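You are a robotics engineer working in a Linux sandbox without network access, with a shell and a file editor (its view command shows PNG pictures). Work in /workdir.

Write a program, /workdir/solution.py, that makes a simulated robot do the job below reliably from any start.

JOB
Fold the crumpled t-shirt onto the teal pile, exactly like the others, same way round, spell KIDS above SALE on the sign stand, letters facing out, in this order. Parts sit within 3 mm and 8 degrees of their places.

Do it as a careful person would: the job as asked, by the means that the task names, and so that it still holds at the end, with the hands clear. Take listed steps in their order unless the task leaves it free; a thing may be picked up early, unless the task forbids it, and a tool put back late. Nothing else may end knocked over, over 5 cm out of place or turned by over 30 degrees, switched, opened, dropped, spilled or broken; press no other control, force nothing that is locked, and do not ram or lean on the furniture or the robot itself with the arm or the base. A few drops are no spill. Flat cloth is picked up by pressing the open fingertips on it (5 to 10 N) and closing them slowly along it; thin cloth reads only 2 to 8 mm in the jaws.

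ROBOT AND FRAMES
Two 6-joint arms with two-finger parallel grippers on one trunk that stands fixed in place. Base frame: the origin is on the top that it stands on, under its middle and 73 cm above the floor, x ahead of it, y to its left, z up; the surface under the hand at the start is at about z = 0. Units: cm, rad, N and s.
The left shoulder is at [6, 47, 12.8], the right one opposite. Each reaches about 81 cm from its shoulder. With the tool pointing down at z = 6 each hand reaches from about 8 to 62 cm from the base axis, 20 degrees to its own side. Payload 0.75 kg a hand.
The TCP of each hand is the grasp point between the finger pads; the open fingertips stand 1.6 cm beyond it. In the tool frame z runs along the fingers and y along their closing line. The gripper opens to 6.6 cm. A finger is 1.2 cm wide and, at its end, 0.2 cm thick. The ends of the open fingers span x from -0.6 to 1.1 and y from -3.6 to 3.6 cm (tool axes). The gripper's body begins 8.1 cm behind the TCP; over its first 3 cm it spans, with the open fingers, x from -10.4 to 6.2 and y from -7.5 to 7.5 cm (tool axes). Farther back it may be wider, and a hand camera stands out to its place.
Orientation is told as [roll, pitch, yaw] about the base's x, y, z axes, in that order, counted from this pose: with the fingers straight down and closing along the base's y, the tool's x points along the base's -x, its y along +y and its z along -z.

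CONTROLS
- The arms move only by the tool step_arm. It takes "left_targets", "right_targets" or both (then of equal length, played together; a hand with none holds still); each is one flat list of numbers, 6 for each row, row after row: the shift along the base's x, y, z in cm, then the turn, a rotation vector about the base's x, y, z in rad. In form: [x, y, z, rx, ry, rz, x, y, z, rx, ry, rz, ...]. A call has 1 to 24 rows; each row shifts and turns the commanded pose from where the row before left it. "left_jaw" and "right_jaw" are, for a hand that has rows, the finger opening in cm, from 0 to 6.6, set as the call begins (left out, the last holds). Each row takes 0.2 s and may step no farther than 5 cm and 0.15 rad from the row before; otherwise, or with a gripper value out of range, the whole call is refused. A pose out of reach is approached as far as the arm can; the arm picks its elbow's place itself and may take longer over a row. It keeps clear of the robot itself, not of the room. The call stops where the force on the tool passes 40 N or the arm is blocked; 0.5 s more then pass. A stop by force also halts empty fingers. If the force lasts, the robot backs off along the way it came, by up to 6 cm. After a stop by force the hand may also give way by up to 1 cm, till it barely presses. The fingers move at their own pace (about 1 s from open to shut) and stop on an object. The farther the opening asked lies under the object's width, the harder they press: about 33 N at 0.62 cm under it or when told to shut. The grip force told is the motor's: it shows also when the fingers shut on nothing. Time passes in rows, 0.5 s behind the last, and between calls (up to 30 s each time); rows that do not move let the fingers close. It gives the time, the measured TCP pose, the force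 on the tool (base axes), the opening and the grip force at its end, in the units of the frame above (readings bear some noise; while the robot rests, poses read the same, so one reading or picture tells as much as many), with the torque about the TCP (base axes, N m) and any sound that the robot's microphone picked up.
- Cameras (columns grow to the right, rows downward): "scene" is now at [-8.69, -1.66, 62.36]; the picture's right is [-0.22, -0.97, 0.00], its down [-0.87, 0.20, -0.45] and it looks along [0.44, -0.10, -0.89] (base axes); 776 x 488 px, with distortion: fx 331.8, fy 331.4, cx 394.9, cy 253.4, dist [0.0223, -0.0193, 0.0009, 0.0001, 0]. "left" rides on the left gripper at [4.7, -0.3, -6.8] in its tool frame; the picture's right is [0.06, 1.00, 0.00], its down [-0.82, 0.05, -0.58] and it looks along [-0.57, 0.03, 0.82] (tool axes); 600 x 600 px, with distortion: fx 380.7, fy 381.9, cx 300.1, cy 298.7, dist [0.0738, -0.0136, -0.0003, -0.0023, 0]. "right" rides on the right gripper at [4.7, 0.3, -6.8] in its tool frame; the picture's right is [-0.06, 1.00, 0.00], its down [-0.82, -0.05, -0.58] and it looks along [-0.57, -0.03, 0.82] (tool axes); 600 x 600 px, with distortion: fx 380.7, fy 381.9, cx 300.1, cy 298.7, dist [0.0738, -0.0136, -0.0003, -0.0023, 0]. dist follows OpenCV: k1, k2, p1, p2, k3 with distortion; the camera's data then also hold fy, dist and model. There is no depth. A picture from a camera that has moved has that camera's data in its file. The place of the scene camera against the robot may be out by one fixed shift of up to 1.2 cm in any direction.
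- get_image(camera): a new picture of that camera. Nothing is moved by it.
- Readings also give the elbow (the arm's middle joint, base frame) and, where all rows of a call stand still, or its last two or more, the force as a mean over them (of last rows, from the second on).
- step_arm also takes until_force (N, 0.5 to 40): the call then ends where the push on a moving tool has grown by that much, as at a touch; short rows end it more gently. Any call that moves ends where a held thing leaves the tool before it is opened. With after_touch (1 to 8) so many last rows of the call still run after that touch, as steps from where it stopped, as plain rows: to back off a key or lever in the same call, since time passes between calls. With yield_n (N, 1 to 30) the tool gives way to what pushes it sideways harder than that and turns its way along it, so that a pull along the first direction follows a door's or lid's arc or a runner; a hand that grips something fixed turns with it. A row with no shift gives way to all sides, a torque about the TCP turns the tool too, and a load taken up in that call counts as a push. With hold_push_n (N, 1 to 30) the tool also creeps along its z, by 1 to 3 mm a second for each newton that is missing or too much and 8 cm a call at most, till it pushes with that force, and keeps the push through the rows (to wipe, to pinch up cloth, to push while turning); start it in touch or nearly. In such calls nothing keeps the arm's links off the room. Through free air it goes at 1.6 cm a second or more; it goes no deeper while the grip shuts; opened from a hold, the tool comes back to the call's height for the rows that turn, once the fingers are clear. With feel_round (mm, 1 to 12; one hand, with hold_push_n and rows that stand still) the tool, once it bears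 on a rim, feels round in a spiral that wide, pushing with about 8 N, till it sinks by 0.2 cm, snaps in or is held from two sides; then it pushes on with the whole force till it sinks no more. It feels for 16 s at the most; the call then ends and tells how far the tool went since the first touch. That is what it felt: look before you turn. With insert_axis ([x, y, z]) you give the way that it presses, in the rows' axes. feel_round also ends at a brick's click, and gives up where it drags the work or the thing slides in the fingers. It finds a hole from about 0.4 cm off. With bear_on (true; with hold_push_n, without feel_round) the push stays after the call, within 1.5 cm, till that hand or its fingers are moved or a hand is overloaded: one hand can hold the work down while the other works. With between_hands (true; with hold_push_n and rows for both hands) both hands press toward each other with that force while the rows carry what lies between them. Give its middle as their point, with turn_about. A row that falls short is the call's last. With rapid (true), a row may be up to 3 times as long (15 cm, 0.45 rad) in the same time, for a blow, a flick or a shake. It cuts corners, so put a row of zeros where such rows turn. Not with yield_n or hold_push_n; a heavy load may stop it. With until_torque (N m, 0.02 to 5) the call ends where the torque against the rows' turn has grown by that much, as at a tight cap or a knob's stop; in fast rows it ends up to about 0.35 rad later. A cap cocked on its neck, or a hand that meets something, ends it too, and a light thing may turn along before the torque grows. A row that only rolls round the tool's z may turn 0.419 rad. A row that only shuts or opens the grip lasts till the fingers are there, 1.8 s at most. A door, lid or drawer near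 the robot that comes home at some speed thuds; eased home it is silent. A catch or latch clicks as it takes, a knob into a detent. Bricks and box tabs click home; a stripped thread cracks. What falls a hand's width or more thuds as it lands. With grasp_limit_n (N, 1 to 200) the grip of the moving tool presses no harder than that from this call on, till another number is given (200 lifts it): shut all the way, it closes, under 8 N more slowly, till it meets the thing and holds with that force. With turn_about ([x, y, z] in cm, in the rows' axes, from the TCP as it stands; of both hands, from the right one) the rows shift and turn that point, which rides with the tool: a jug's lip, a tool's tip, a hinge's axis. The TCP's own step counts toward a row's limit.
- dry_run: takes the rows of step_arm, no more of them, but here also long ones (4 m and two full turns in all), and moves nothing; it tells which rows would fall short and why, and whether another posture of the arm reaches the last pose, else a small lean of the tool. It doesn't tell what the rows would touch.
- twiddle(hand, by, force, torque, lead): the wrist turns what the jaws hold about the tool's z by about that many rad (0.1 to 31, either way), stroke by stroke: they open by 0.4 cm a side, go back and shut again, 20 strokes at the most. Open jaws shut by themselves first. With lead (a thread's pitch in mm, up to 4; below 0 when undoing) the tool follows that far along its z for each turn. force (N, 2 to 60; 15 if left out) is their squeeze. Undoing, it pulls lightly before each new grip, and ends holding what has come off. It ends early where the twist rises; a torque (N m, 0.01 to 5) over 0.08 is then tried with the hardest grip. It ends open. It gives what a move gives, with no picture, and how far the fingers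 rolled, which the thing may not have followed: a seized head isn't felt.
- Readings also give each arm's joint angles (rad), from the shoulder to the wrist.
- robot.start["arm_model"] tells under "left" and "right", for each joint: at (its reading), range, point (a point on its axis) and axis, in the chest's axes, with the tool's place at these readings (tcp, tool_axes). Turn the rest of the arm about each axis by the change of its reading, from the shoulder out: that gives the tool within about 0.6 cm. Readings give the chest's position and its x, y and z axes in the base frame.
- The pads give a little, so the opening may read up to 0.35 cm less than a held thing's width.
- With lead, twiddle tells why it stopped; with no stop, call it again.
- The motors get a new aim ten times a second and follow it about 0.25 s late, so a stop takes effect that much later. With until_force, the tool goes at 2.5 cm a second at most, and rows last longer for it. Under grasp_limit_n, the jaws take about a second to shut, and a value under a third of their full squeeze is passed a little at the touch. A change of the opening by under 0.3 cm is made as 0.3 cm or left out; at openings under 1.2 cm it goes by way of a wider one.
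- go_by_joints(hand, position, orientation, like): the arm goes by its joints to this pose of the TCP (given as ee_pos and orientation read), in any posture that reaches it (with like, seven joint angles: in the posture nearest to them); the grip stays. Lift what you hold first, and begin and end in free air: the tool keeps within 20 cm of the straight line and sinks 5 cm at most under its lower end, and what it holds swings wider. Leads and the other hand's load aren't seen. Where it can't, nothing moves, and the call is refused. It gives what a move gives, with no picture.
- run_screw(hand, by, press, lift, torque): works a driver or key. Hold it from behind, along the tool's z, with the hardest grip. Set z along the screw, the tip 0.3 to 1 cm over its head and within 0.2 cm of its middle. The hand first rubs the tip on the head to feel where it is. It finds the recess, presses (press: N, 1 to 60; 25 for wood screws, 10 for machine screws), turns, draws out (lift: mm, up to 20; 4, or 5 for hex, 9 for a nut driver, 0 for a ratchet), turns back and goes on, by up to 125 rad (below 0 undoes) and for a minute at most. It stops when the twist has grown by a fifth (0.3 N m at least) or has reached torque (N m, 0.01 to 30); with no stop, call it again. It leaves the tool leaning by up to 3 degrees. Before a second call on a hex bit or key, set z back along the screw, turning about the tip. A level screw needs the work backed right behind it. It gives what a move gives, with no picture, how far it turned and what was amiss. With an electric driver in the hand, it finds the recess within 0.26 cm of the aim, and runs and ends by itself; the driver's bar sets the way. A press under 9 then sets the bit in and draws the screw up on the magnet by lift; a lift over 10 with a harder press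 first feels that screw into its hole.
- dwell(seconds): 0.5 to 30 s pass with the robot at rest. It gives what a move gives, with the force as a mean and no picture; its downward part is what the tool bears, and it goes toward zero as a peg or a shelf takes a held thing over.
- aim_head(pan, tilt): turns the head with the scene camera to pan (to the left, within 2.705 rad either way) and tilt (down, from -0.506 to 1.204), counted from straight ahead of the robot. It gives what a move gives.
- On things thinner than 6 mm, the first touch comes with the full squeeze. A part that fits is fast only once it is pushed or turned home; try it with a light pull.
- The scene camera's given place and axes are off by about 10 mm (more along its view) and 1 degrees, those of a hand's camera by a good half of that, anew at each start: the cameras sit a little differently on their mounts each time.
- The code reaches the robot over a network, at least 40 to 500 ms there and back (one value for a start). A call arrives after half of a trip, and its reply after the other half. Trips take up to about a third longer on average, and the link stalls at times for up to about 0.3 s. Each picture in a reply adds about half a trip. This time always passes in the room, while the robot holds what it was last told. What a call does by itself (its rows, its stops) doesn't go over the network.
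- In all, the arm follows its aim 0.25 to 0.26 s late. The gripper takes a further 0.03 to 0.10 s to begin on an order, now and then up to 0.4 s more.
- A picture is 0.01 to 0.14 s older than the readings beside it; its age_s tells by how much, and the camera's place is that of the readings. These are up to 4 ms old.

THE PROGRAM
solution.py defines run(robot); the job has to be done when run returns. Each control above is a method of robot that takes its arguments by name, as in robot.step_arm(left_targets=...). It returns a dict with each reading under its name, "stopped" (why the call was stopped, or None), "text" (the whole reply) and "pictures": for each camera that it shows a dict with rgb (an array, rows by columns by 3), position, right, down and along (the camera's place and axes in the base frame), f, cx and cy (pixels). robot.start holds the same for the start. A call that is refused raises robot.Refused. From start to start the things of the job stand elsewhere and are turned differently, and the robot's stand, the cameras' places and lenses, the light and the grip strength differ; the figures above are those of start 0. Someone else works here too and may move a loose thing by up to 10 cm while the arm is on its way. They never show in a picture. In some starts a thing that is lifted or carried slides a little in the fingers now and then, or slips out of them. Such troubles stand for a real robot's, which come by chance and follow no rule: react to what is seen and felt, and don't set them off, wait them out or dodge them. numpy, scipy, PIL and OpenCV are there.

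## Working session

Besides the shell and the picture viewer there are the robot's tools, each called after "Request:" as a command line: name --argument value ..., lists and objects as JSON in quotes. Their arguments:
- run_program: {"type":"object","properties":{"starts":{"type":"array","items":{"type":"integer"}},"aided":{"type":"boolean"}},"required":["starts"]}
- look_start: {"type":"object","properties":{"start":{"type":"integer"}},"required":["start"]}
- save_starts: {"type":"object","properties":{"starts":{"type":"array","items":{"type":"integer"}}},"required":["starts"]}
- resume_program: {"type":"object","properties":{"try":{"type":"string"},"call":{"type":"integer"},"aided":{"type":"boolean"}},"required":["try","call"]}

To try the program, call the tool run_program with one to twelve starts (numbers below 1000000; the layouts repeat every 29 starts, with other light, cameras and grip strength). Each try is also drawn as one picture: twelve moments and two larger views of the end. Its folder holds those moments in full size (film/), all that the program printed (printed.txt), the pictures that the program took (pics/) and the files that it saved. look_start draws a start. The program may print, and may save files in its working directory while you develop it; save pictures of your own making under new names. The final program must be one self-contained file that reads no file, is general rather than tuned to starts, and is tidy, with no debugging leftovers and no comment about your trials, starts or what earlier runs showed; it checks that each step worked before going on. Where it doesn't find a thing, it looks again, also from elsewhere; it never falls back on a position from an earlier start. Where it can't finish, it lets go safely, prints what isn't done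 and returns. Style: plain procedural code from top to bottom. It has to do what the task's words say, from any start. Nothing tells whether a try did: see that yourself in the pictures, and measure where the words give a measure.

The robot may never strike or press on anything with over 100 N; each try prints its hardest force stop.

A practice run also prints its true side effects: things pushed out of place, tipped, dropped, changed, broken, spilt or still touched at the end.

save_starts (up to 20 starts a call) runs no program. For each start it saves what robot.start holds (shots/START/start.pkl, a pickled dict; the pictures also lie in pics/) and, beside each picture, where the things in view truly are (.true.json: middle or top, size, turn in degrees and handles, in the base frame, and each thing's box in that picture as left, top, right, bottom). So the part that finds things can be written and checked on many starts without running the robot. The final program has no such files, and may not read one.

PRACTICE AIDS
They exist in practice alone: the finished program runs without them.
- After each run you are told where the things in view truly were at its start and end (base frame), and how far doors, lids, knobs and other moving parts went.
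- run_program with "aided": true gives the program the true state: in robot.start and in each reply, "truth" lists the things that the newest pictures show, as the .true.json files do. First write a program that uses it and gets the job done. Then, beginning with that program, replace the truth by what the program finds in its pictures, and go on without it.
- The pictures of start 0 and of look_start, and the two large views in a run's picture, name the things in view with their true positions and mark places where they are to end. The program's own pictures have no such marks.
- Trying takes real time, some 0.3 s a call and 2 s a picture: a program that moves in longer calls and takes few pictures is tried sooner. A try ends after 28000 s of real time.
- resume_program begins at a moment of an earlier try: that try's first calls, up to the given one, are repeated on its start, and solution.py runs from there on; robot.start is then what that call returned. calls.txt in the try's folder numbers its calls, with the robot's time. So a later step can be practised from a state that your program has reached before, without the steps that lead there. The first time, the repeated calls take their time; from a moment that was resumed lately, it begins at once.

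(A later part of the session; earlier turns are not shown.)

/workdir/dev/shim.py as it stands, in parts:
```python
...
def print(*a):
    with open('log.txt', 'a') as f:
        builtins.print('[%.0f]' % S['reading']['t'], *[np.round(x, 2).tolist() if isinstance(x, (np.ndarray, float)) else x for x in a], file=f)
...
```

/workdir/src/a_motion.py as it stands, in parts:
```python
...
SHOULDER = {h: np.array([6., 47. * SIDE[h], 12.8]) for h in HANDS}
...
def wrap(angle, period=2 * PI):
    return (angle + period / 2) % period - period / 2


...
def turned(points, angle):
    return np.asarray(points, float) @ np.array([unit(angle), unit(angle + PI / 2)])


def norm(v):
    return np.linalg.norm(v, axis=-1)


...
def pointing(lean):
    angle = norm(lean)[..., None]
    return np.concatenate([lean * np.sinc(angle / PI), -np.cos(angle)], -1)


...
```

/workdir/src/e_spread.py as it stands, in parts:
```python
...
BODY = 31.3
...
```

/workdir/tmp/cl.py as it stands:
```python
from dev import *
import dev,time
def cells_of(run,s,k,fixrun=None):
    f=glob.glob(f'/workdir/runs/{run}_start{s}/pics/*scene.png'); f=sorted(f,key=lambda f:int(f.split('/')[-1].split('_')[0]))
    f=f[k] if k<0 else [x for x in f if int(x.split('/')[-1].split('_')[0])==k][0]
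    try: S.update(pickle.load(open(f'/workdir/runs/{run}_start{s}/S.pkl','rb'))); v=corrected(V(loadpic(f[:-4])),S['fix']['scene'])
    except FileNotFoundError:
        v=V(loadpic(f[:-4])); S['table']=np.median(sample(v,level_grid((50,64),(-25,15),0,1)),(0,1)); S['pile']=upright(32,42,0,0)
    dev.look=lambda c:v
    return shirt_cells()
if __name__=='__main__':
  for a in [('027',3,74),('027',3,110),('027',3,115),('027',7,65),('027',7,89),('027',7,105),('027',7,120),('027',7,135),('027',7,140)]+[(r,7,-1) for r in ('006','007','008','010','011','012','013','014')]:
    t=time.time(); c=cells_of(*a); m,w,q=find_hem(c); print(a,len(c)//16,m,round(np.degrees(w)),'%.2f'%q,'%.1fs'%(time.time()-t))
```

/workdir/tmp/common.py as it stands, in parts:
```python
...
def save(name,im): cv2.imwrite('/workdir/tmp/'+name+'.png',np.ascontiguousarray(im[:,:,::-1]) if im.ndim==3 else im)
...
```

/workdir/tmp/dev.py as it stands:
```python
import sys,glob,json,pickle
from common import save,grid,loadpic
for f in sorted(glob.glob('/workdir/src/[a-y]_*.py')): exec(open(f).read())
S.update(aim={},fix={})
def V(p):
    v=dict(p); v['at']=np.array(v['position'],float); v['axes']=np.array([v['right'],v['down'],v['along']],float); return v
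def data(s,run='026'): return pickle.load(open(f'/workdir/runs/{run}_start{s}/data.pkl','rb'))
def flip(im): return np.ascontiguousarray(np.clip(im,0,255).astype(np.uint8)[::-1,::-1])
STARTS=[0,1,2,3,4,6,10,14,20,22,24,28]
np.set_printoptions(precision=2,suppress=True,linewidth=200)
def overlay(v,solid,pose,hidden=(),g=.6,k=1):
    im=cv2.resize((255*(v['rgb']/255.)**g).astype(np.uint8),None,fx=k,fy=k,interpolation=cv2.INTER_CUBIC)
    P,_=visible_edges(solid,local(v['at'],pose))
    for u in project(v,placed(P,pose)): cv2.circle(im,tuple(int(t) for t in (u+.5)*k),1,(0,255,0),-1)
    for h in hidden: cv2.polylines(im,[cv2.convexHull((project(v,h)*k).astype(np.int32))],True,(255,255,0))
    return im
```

View /workdir/tmp/m.png

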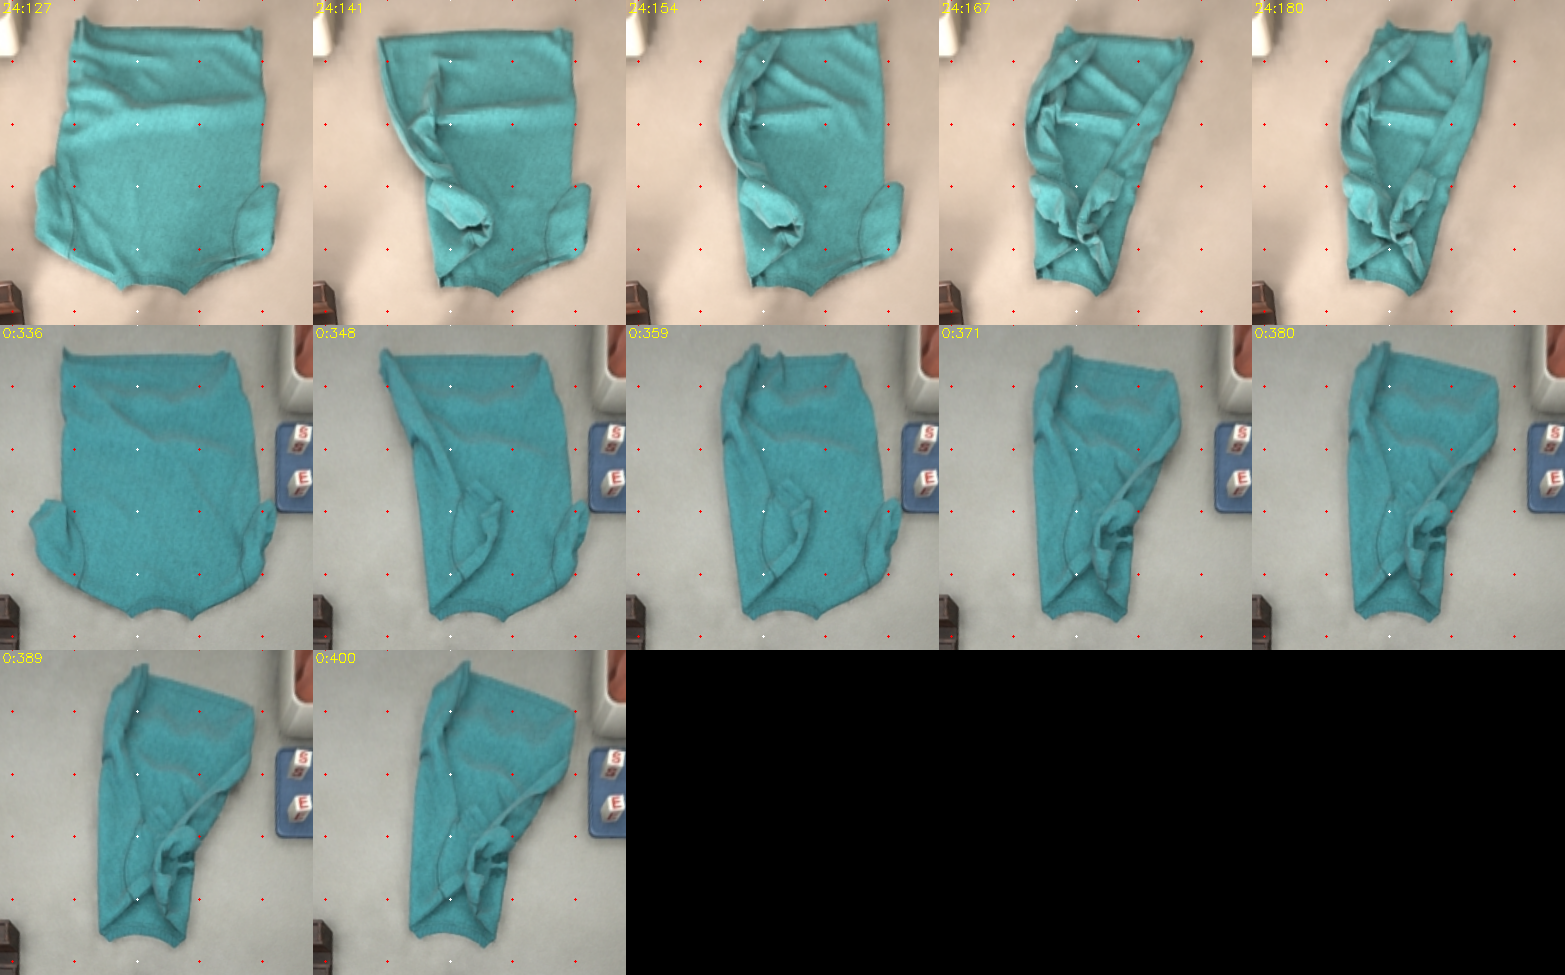

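```bash
cd /workdir/tmp && python tops2.py .46 4,64,-34,26 12 028:14:7: 028:28:7: 028:7:7:; grep -e nip -e STOP ../runs/028_start10/log.txt | tail -22 | sed 's/STOP.*limit at/STOP/; s/STOP None.*joint 2.*\] \[/J2 [/; s/(the readings.*one//; s/aim.*F/F/' | cut -c1-120
```

```text
[239] nip right [50.79, 13.57, 1.91, 1.57, 0.51, 0.69] F [-5.2, -6.2, 2.0] w 0.0
[262] J2 [50.76, 14.37, 1.83, 1.57, 0.55, 0.74]
[262] nip left [21.09, 18.57, 2.16, -1.57, 0.0, -0.0] F [0.1, -0.3, 4.5] w 0.23
[262] nip right [50.76, 14.37, 1.83, 1.57, 0.55, 0.74] F [-4.1, -4.9, 2.2] w 0.0
[283] nip left [20.19, 19.32, 2.12, -1.1, -0.01, 0.0] F [-0.4, 0.1, 4.5] w 0.2
[288] STOP None ['left hand out of reach, approached as far as the arm can: row 22 (row 22: the arm is stretched; short 
[291] STOP None ['left hand out of reach, approached as far as the arm can: row 12 (row 12: the arm is stretched; short 
[294] STOP None ['left hand out of reach, approached as far as the arm can: row 10 (row 10: the arm is stretched; short 
[305] STOP None ['left hand out of reach, approached as far as the arm can: row 19 (row 19: the arm is stretched; short 
[312] STOP None ['left hand out of reach, approached as far as the arm can: row 5 (row 5: the arm is stretched; short by
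[314] STOP None ['left hand out of reach, approached as far as the arm can: row 1 (row 1: the arm is stretched; short by
[336] nip right [35.03, -6.07, 1.8, 0.95, 0.02, 0.0] F [-0.9, -1.9, 6.8] w 0.26
[358] nip left [42.11, -2.81, 1.99, -0.94, 0.15, -0.21] F [-2.3, 2.2, 6.3] w 0.43
[385] nip left [47.56, 9.4, 1.8, -0.74, 0.01, -0.0] F [-0.8, -0.7, 6.3] w 0.2
[407] STOP 48 N  [] [48.54, 7.5, 3.96, -0.1, 0.09, -0.01] [46.69, -19.69, 7.63, -0.12, 0.05, 0.02]
[411] nip left [48.89, 7.18, 2.98, -0.11, 0.1, -0.02] F [1.5, -1.0, 1.7] w 0.0
[411] nip right [47.04, -19.95, 7.56, -0.13, 0.06, 0.03] F [-1.3, -1.0, 7.8] w 0.0
[424] STOP 50 N  [] [48.93, 7.58, 3.94, -0.1, 0.1, -0.0] [47.3, -19.42, 7.64, -0.12, 0.05, 0.03]
[428] nip left [49.37, 7.1, 3.15, -0.11, 0.12, -0.02] F [-1.1, -0.3, 1.0] w 0.0
[428] nip right [47.62, -19.66, 7.55, -0.12, 0.06, 0.04] F [0.0, -1.8, 9.2] w 0.0
[446] nip left [48.82, 7.15, 1.94, -0.1, 0.1, -0.02] F [-5.5, 5.7, 5.6] w 0.26
[446] nip right [46.4, -20.17, 2.32, -0.1, 0.0, 0.0] F [0.6, 0.9, 4.0] w 0.0
```

View /workdir/tmp/m.png

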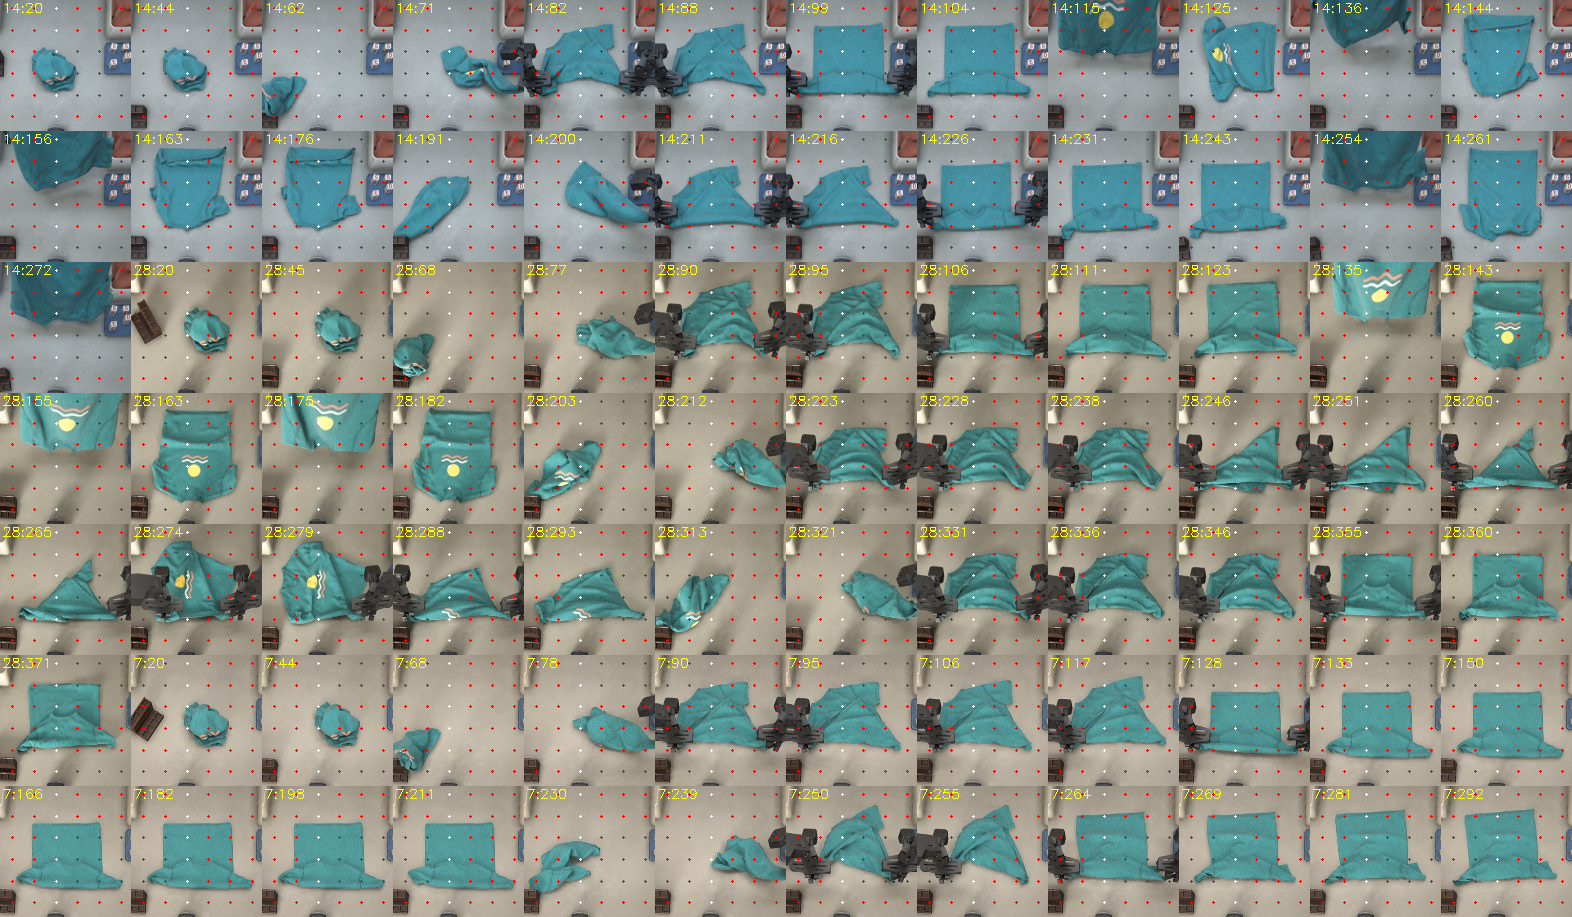

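```bash
cd /workdir/tmp && python tops2.py .2 4,64,-32,28 5 028:14:104,125,144,163,261 028:28:123,143,163,182,360 028:7:133,269,292; python - <<'E'
from dev import *
ims=[cv2.imread(f'/workdir/runs/028_start{s}/pics/{k:03d}_scene.png')[:300,200:590,::-1] for s,k in ((14,115),(14,136),(14,254),(28,135))]
m=cv2.imread('m.png')[:,:,::-1]; r=np.hstack(ims)[:,:m.shape[1]]
save('m',np.vstack([m,r]))
E
grep -e nip ../runs/028_start14/log.txt | sed 's/aim.*F/F/' | sed -n '4,16p'
```

```text
[116] nip right [51.73, -13.44, 1.88, 0.63, -0.0, 0.0] F [-4.9, -2.6, 5.8] w 0.24
[144] nip left [50.14, 10.53, 1.77, -0.01, 0.0, 0.0] F [1.0, -2.8, 5.4] w 0.49
[144] nip right [51.02, -16.17, 1.83, 0.0, 0.0, -0.0] F [3.6, 3.6, 6.1] w 0.35
[178] nip left [24.91, -14.86, 2.05, -1.6, -0.02, -0.45] F [-0.4, 4.2, 6.2] w 0.49
[178] nip right [50.73, -16.87, 1.83, 1.51, -0.01, 0.0] F [-1.1, -0.7, 5.1] w 0.38
[210] nip left [54.94, 12.38, 2.06, -0.07, 0.15, -0.01] F [-1.2, -0.5, 5.6] w 0.63
[210] nip right [55.03, -14.2, 2.21, -0.05, 0.1, -0.02] F [-0.7, 1.1, 6.0] w 0.35
[236] nip left [54.09, 11.59, 2.08, -0.05, 0.15, -0.01] F [2.0, -1.4, 7.6] w 0.42
[236] nip right [54.43, -15.35, 1.65, -0.05, 0.04, -0.01] F [3.3, 2.7, 2.8] w 0.07
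[251] nip left [21.74, 9.15, 2.07, -1.17, -0.0, -0.0] F [0.0, -1.3, 6.4] w 0.17
[274] nip right [41.49, -7.55, 1.94, 0.83, 0.0, 0.01] F [0.9, -0.4, 8.0] w 0.17
[295] nip left [47.69, -1.04, 2.02, -0.85, 0.23, -0.26] F [-0.6, 1.0, 6.1] w 0.32
[318] nip right [46.77, -10.4, 1.98, 0.74, -0.0, -0.0] F [-0.6, 0.0, 6.4] w 0.21
```

View /workdir/tmp/m.png

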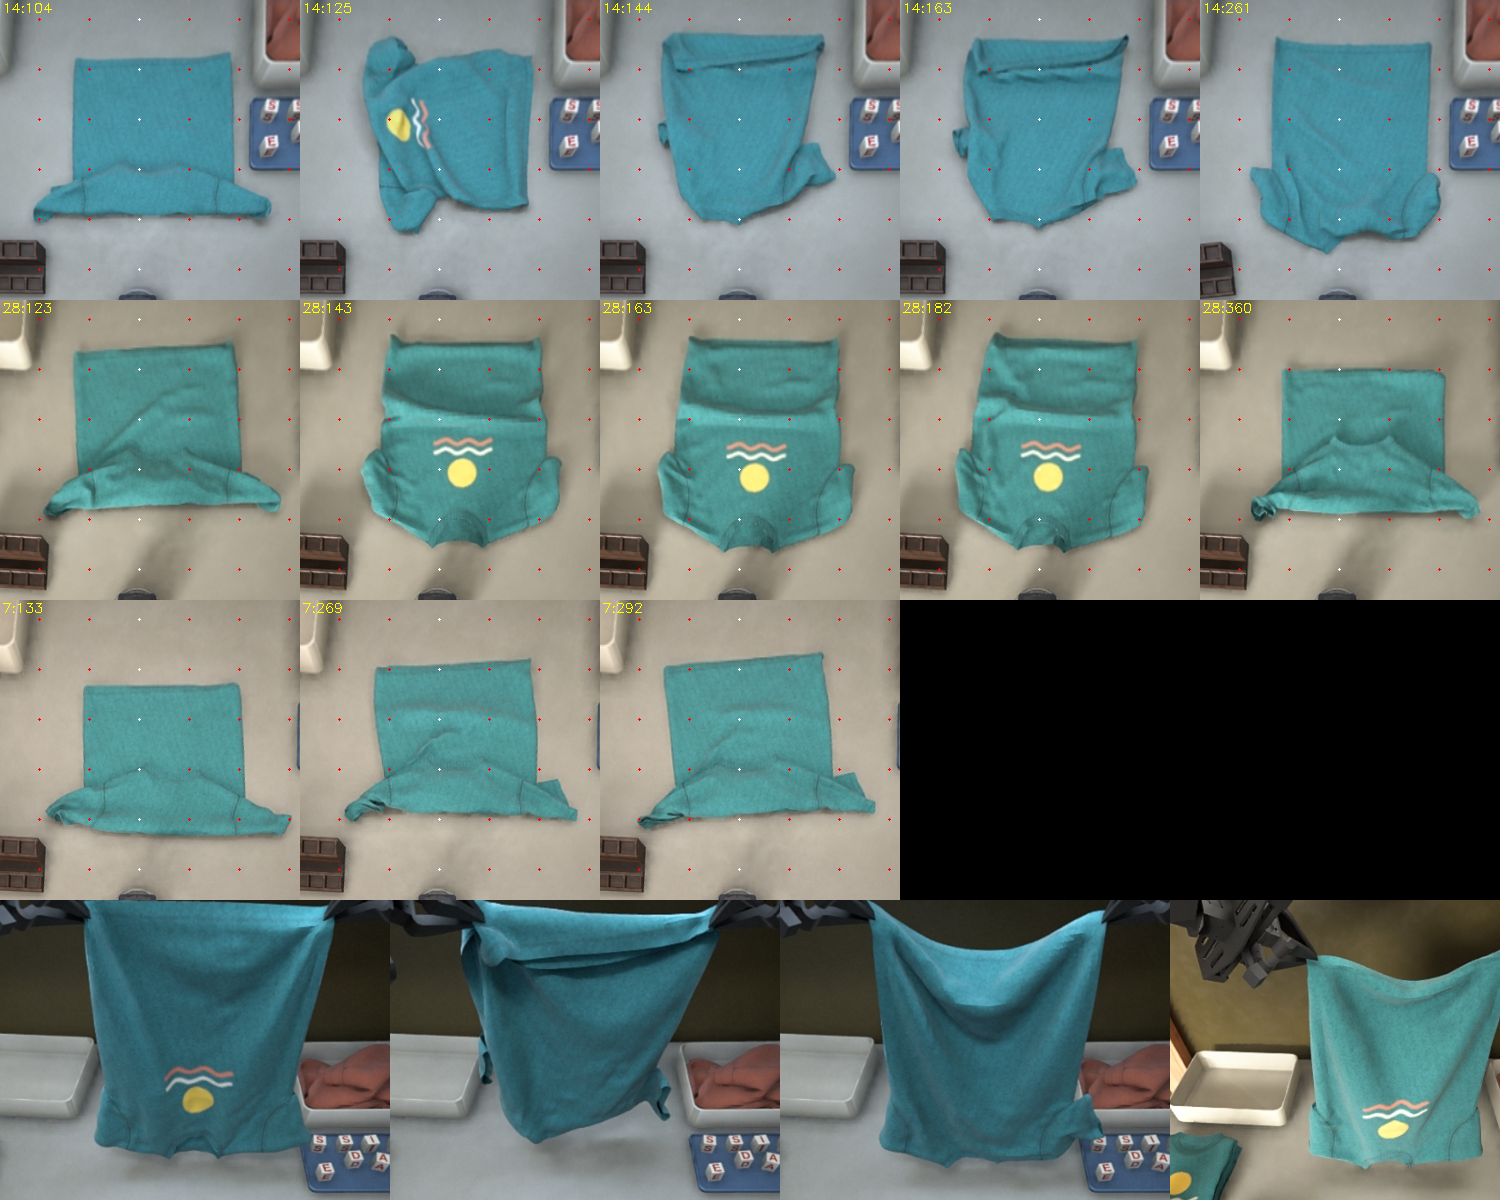

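```bash
cd /workdir/tmp && python tops2.py .46 4,64,-34,26 12 028:0:7:-20 028:3:7:62 ; python - <<'E'
import pickle
d=pickle.load(open('/workdir/shots/0/start.pkl','rb'))
print([ (j['range']) for j in d['arm_model']['left']['joints']] if 'joints' in d['arm_model']['left'] else d['arm_model']['left'].keys())
E
```

```text
dict_keys(['at', 'range', 'point', 'axis', 'slides', 'tcp', 'tool_axes'])
```

View /workdir/tmp/m.png

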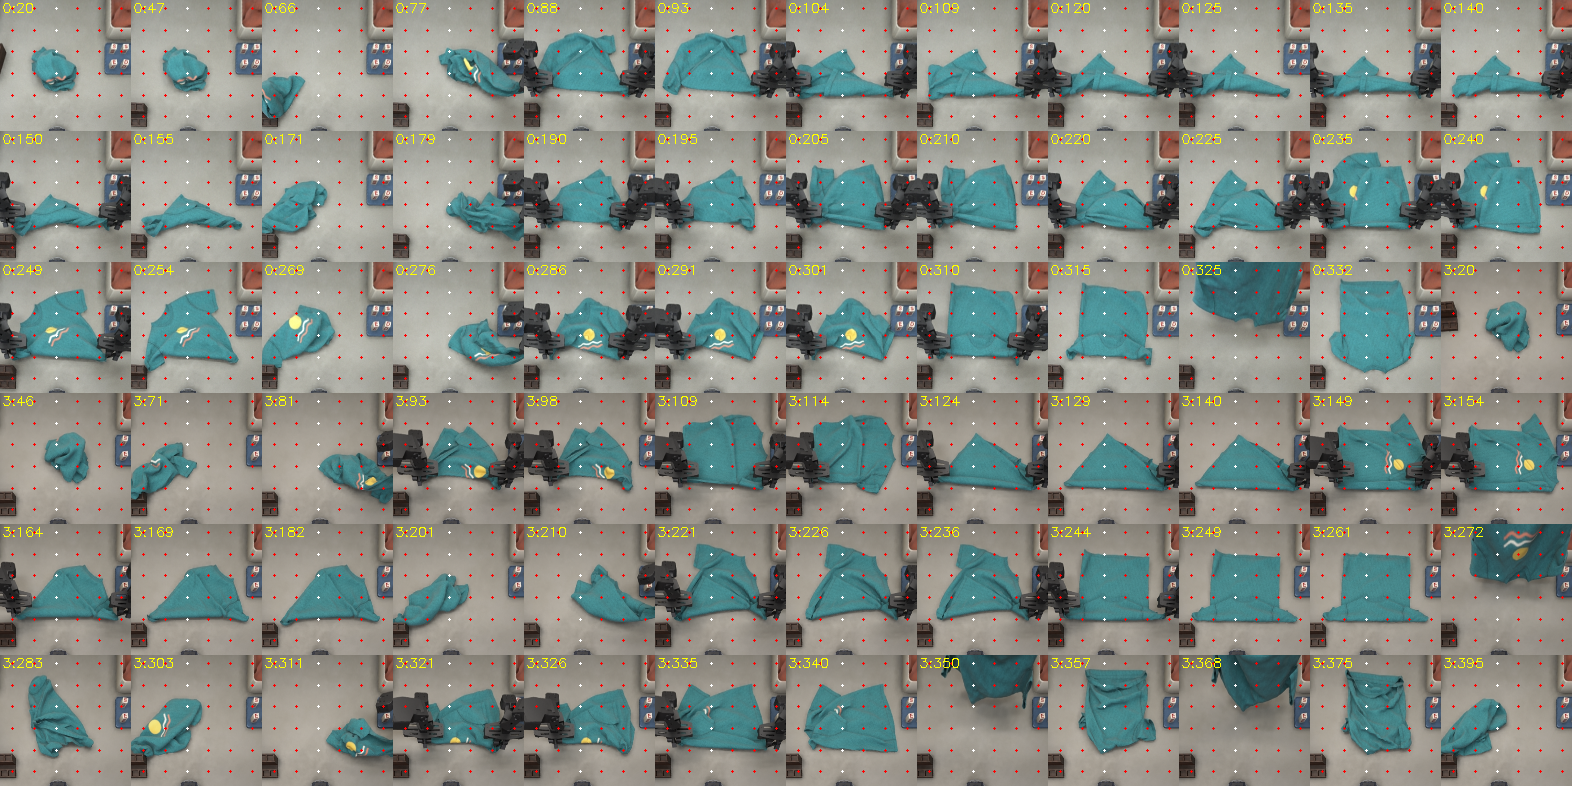

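```bash
cd /workdir/tmp && python - <<'E'
import pickle,numpy as np
d=pickle.load(open('/workdir/shots/0/start.pkl','rb'))
print(np.round(d['arm_model']['left']['range'],2).tolist())
from dev import *
def slope(hand,p):
    p=np.array(p); w=p[:3]-20*pointing(p[4:])-SHOULDER[hand]; sp=norm(w)
    return sp, np.arcsin(w[2]/sp)+np.arccos((sp**2+30.6**2-900)/(61.2*sp))
print(slope('right',[50.76,14.37,1.83,1.57,.55,.74]))
E
grep -h "joint 2" ../runs/028_start{7,3,28}/log.txt | sed 's/.*short by//' | sed -n '1,3p;7,8p;30,34p'
```

```text
[[-3.05, 3.05], [-1.82, 1.22], [0.0, 0.0], [0.03, 3.11], [-3.05, 3.05], [-1.83, 2.2], [-3.05, 3.05]]
(np.float64(60.03359350957545), np.float64(0.15403779247810176))
 0.2 cm and 0.105 rad)'] [19.14, -27.2, 5.34, -1.51, -0.09, -0.92] [45.27, -18.77, 6.48, 1.62, -0.01, 0.0]
 0.2 cm and 0.087 rad)'] [19.26, -27.55, 5.74, -1.52, -0.1, -0.95] [45.15, -18.39, 5.63, 1.62, -0.01, 0.0]
 0.2 cm and 0.105 rad)'] [19.19, -27.38, 5.38, -1.52, -0.1, -0.93] [45.15, -18.39, 5.61, 1.62, -0.01, 0.0]
 0.0 cm and 0.0 rad)'] [19.09, -27.11, 5.56, -1.51, -0.09, -0.9] [45.18, -18.27, 5.24, 1.63, 0.0, -0.0]
 0.0 cm and 0.0 rad)'] [18.99, -27.14, 5.16, -1.51, -0.09, -0.9] [45.16, -18.28, 4.83, 1.63, 0.0, -0.0]
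 0.7 cm and 0.105 rad)'] [19.06, -27.49, 8.11, -1.52, -0.09, -0.95] [45.08, -18.33, 6.86, 1.62, 0.0, 0.0]
 0.0 cm and 0.0 rad)'] [19.08, -27.61, 8.69, -1.51, -0.09, -0.96] [45.08, -18.32, 6.6, 1.62, 0.0, 0.0]
 0.0 cm and 0.0 rad)'] [19.01, -27.55, 7.08, -1.51, -0.09, -0.94] [45.11, -18.32, 6.05, 1.62, 0.0, 0.0]
 0.0 cm and 0.0 rad)'] [21.1, 17.3, 2.04, -1.52, 0.0, -0.0] [49.93, 13.82, 1.9, 1.62, 0.5, 0.68]
 0.0 cm and 0.0 rad)'] [20.57, 17.95, 1.93, -1.47, 0.0, -0.0] [49.75, 14.53, 1.85, 1.68, 0.52, 0.71]
```

```bash
cd /workdir/tmp && cat > t2.py <<'E'
from cl import *
def fh(cells):
    found=[]
    for way in np.radians(np.arange(-180,180,2)):
        own=turned(cells,-way)
        edge=np.percentile(own[:,0],99)
        strip=own[own[:,0]>edge-17,1]
        middle=np.median(strip)
        found.append((turned([edge+.3,middle],way),way,np.sign(BODY/2-abs(strip-middle)).sum()/(16*17*BODY)))
    return found
L={'good':[(14,99),(14,104),(14,125),(14,226),(14,231),(14,261),(28,106),(28,111),(28,123),(28,143),(28,355),(28,360),(7,128),(7,133),(7,264),(7,269),(0,310),(0,315),(3,244),(3,249),(24,99),(24,123)],
'side':[(0,205),(0,210),(0,235),(0,240),(3,109),(3,114),(3,149),(3,154),(0,88),(0,93),(0,249),(0,254),(28,274),(28,279)],
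'bad':[(14,82),(14,88),(14,144),(14,211),(28,90),(28,223),(28,246),(28,331),(7,90),(7,250),(0,190),(0,286),(3,93),(3,164),(3,221),(3,321),(3,335),(3,340),(3,357)]}
for k,l in L.items():
    print(k)
    for s,i in l:
        f=fh(cells_of('028',s,i)); b=max(f,key=lambda h:h[2]); o=max([h for h in f if abs(wrap(h[1]-b[1]))>.8],key=lambda h:h[2])
        print(f' {s}:{i} {np.degrees(b[1]):.0f} {b[2]:.2f} ({np.degrees(o[1]):.0f} {o[2]:.2f})',end=';')
    print()
E
python t2.py
```

```text
good
 14:99 2 0.99 (-82 0.88); 14:104 2 0.99 (-80 0.85); 14:125 -94 0.98 (-4 0.91); 14:226 2 1.00 (84 0.91); 14:231 2 1.00 (82 0.87); 14:261 -2 1.02 (-166 0.89); 28:106 2 0.97 (88 0.96); 28:111 2 0.98 (80 0.87); 28:123 2 0.98 (84 0.88); 28:143 0 1.00 (-160 0.87); 28:355 -2 0.97 (178 0.90); 28:360 -2 0.98 (80 0.86); 7:128 -2 0.99 (176 0.87); 7:133 2 1.00 (76 0.90); 7:264 4 1.00 (94 0.93); 7:269 4 1.00 (-76 0.85); 0:310 -8 0.97 (82 0.91); 0:315 -8 0.97 (-88 0.93); 3:244 -4 1.01 (78 0.90); 3:249 -4 1.01 (76 0.86); 24:99 -2 0.99 (88 0.89); 24:123 -2 1.00 (150 0.87);
side
 0:205 4 0.90 (-84 0.86); 0:210 4 0.90 (-82 0.90); 0:235 -22 0.85 (-88 0.85); 0:240 -90 0.91 (-178 0.85); 3:109 14 0.89 (-92 0.89); 3:114 -108 0.90 (14 0.89); 3:149 96 0.85 (178 0.82); 3:154 -68 0.91 (96 0.86); 0:88 -2 0.90 (174 0.82); 0:93 -2 0.90 (62 0.84); 0:249 -70 0.87 (20 0.87); 0:254 -70 0.87 (18 0.84); 28:274 -30 0.86 (-96 0.80); 28:279 -28 0.89 (102 0.89);
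bad
 14:82 14 0.87 (-74 0.73); 14:88 14 0.87 (60 0.71); 14:144 -2 0.98 (-158 0.91); 14:211 18 0.87 (64 0.76); 28:90 -176 0.88 (36 0.86); 28:223 4 0.89 (176 0.74); 28:246 -176 0.78 (34 0.78); 28:331 32 0.88 (168 0.82); 7:90 10 0.89 (-76 0.82); 7:250 28 0.85 (162 0.85); 0:190 26 0.81 (172 0.77); 0:286 164 0.83 (30 0.78); 3:93 -4 0.77 (172 0.69); 3:164 -30 0.82 (46 0.81); 3:221 -20 0.86 (74 0.81); 3:321 18 0.86 (174 0.75); 3:335 -78 0.90 (-178 0.86); 3:340 -78 0.95 (72 0.85); 3:357 -164 0.92 (-2 0.91);
```

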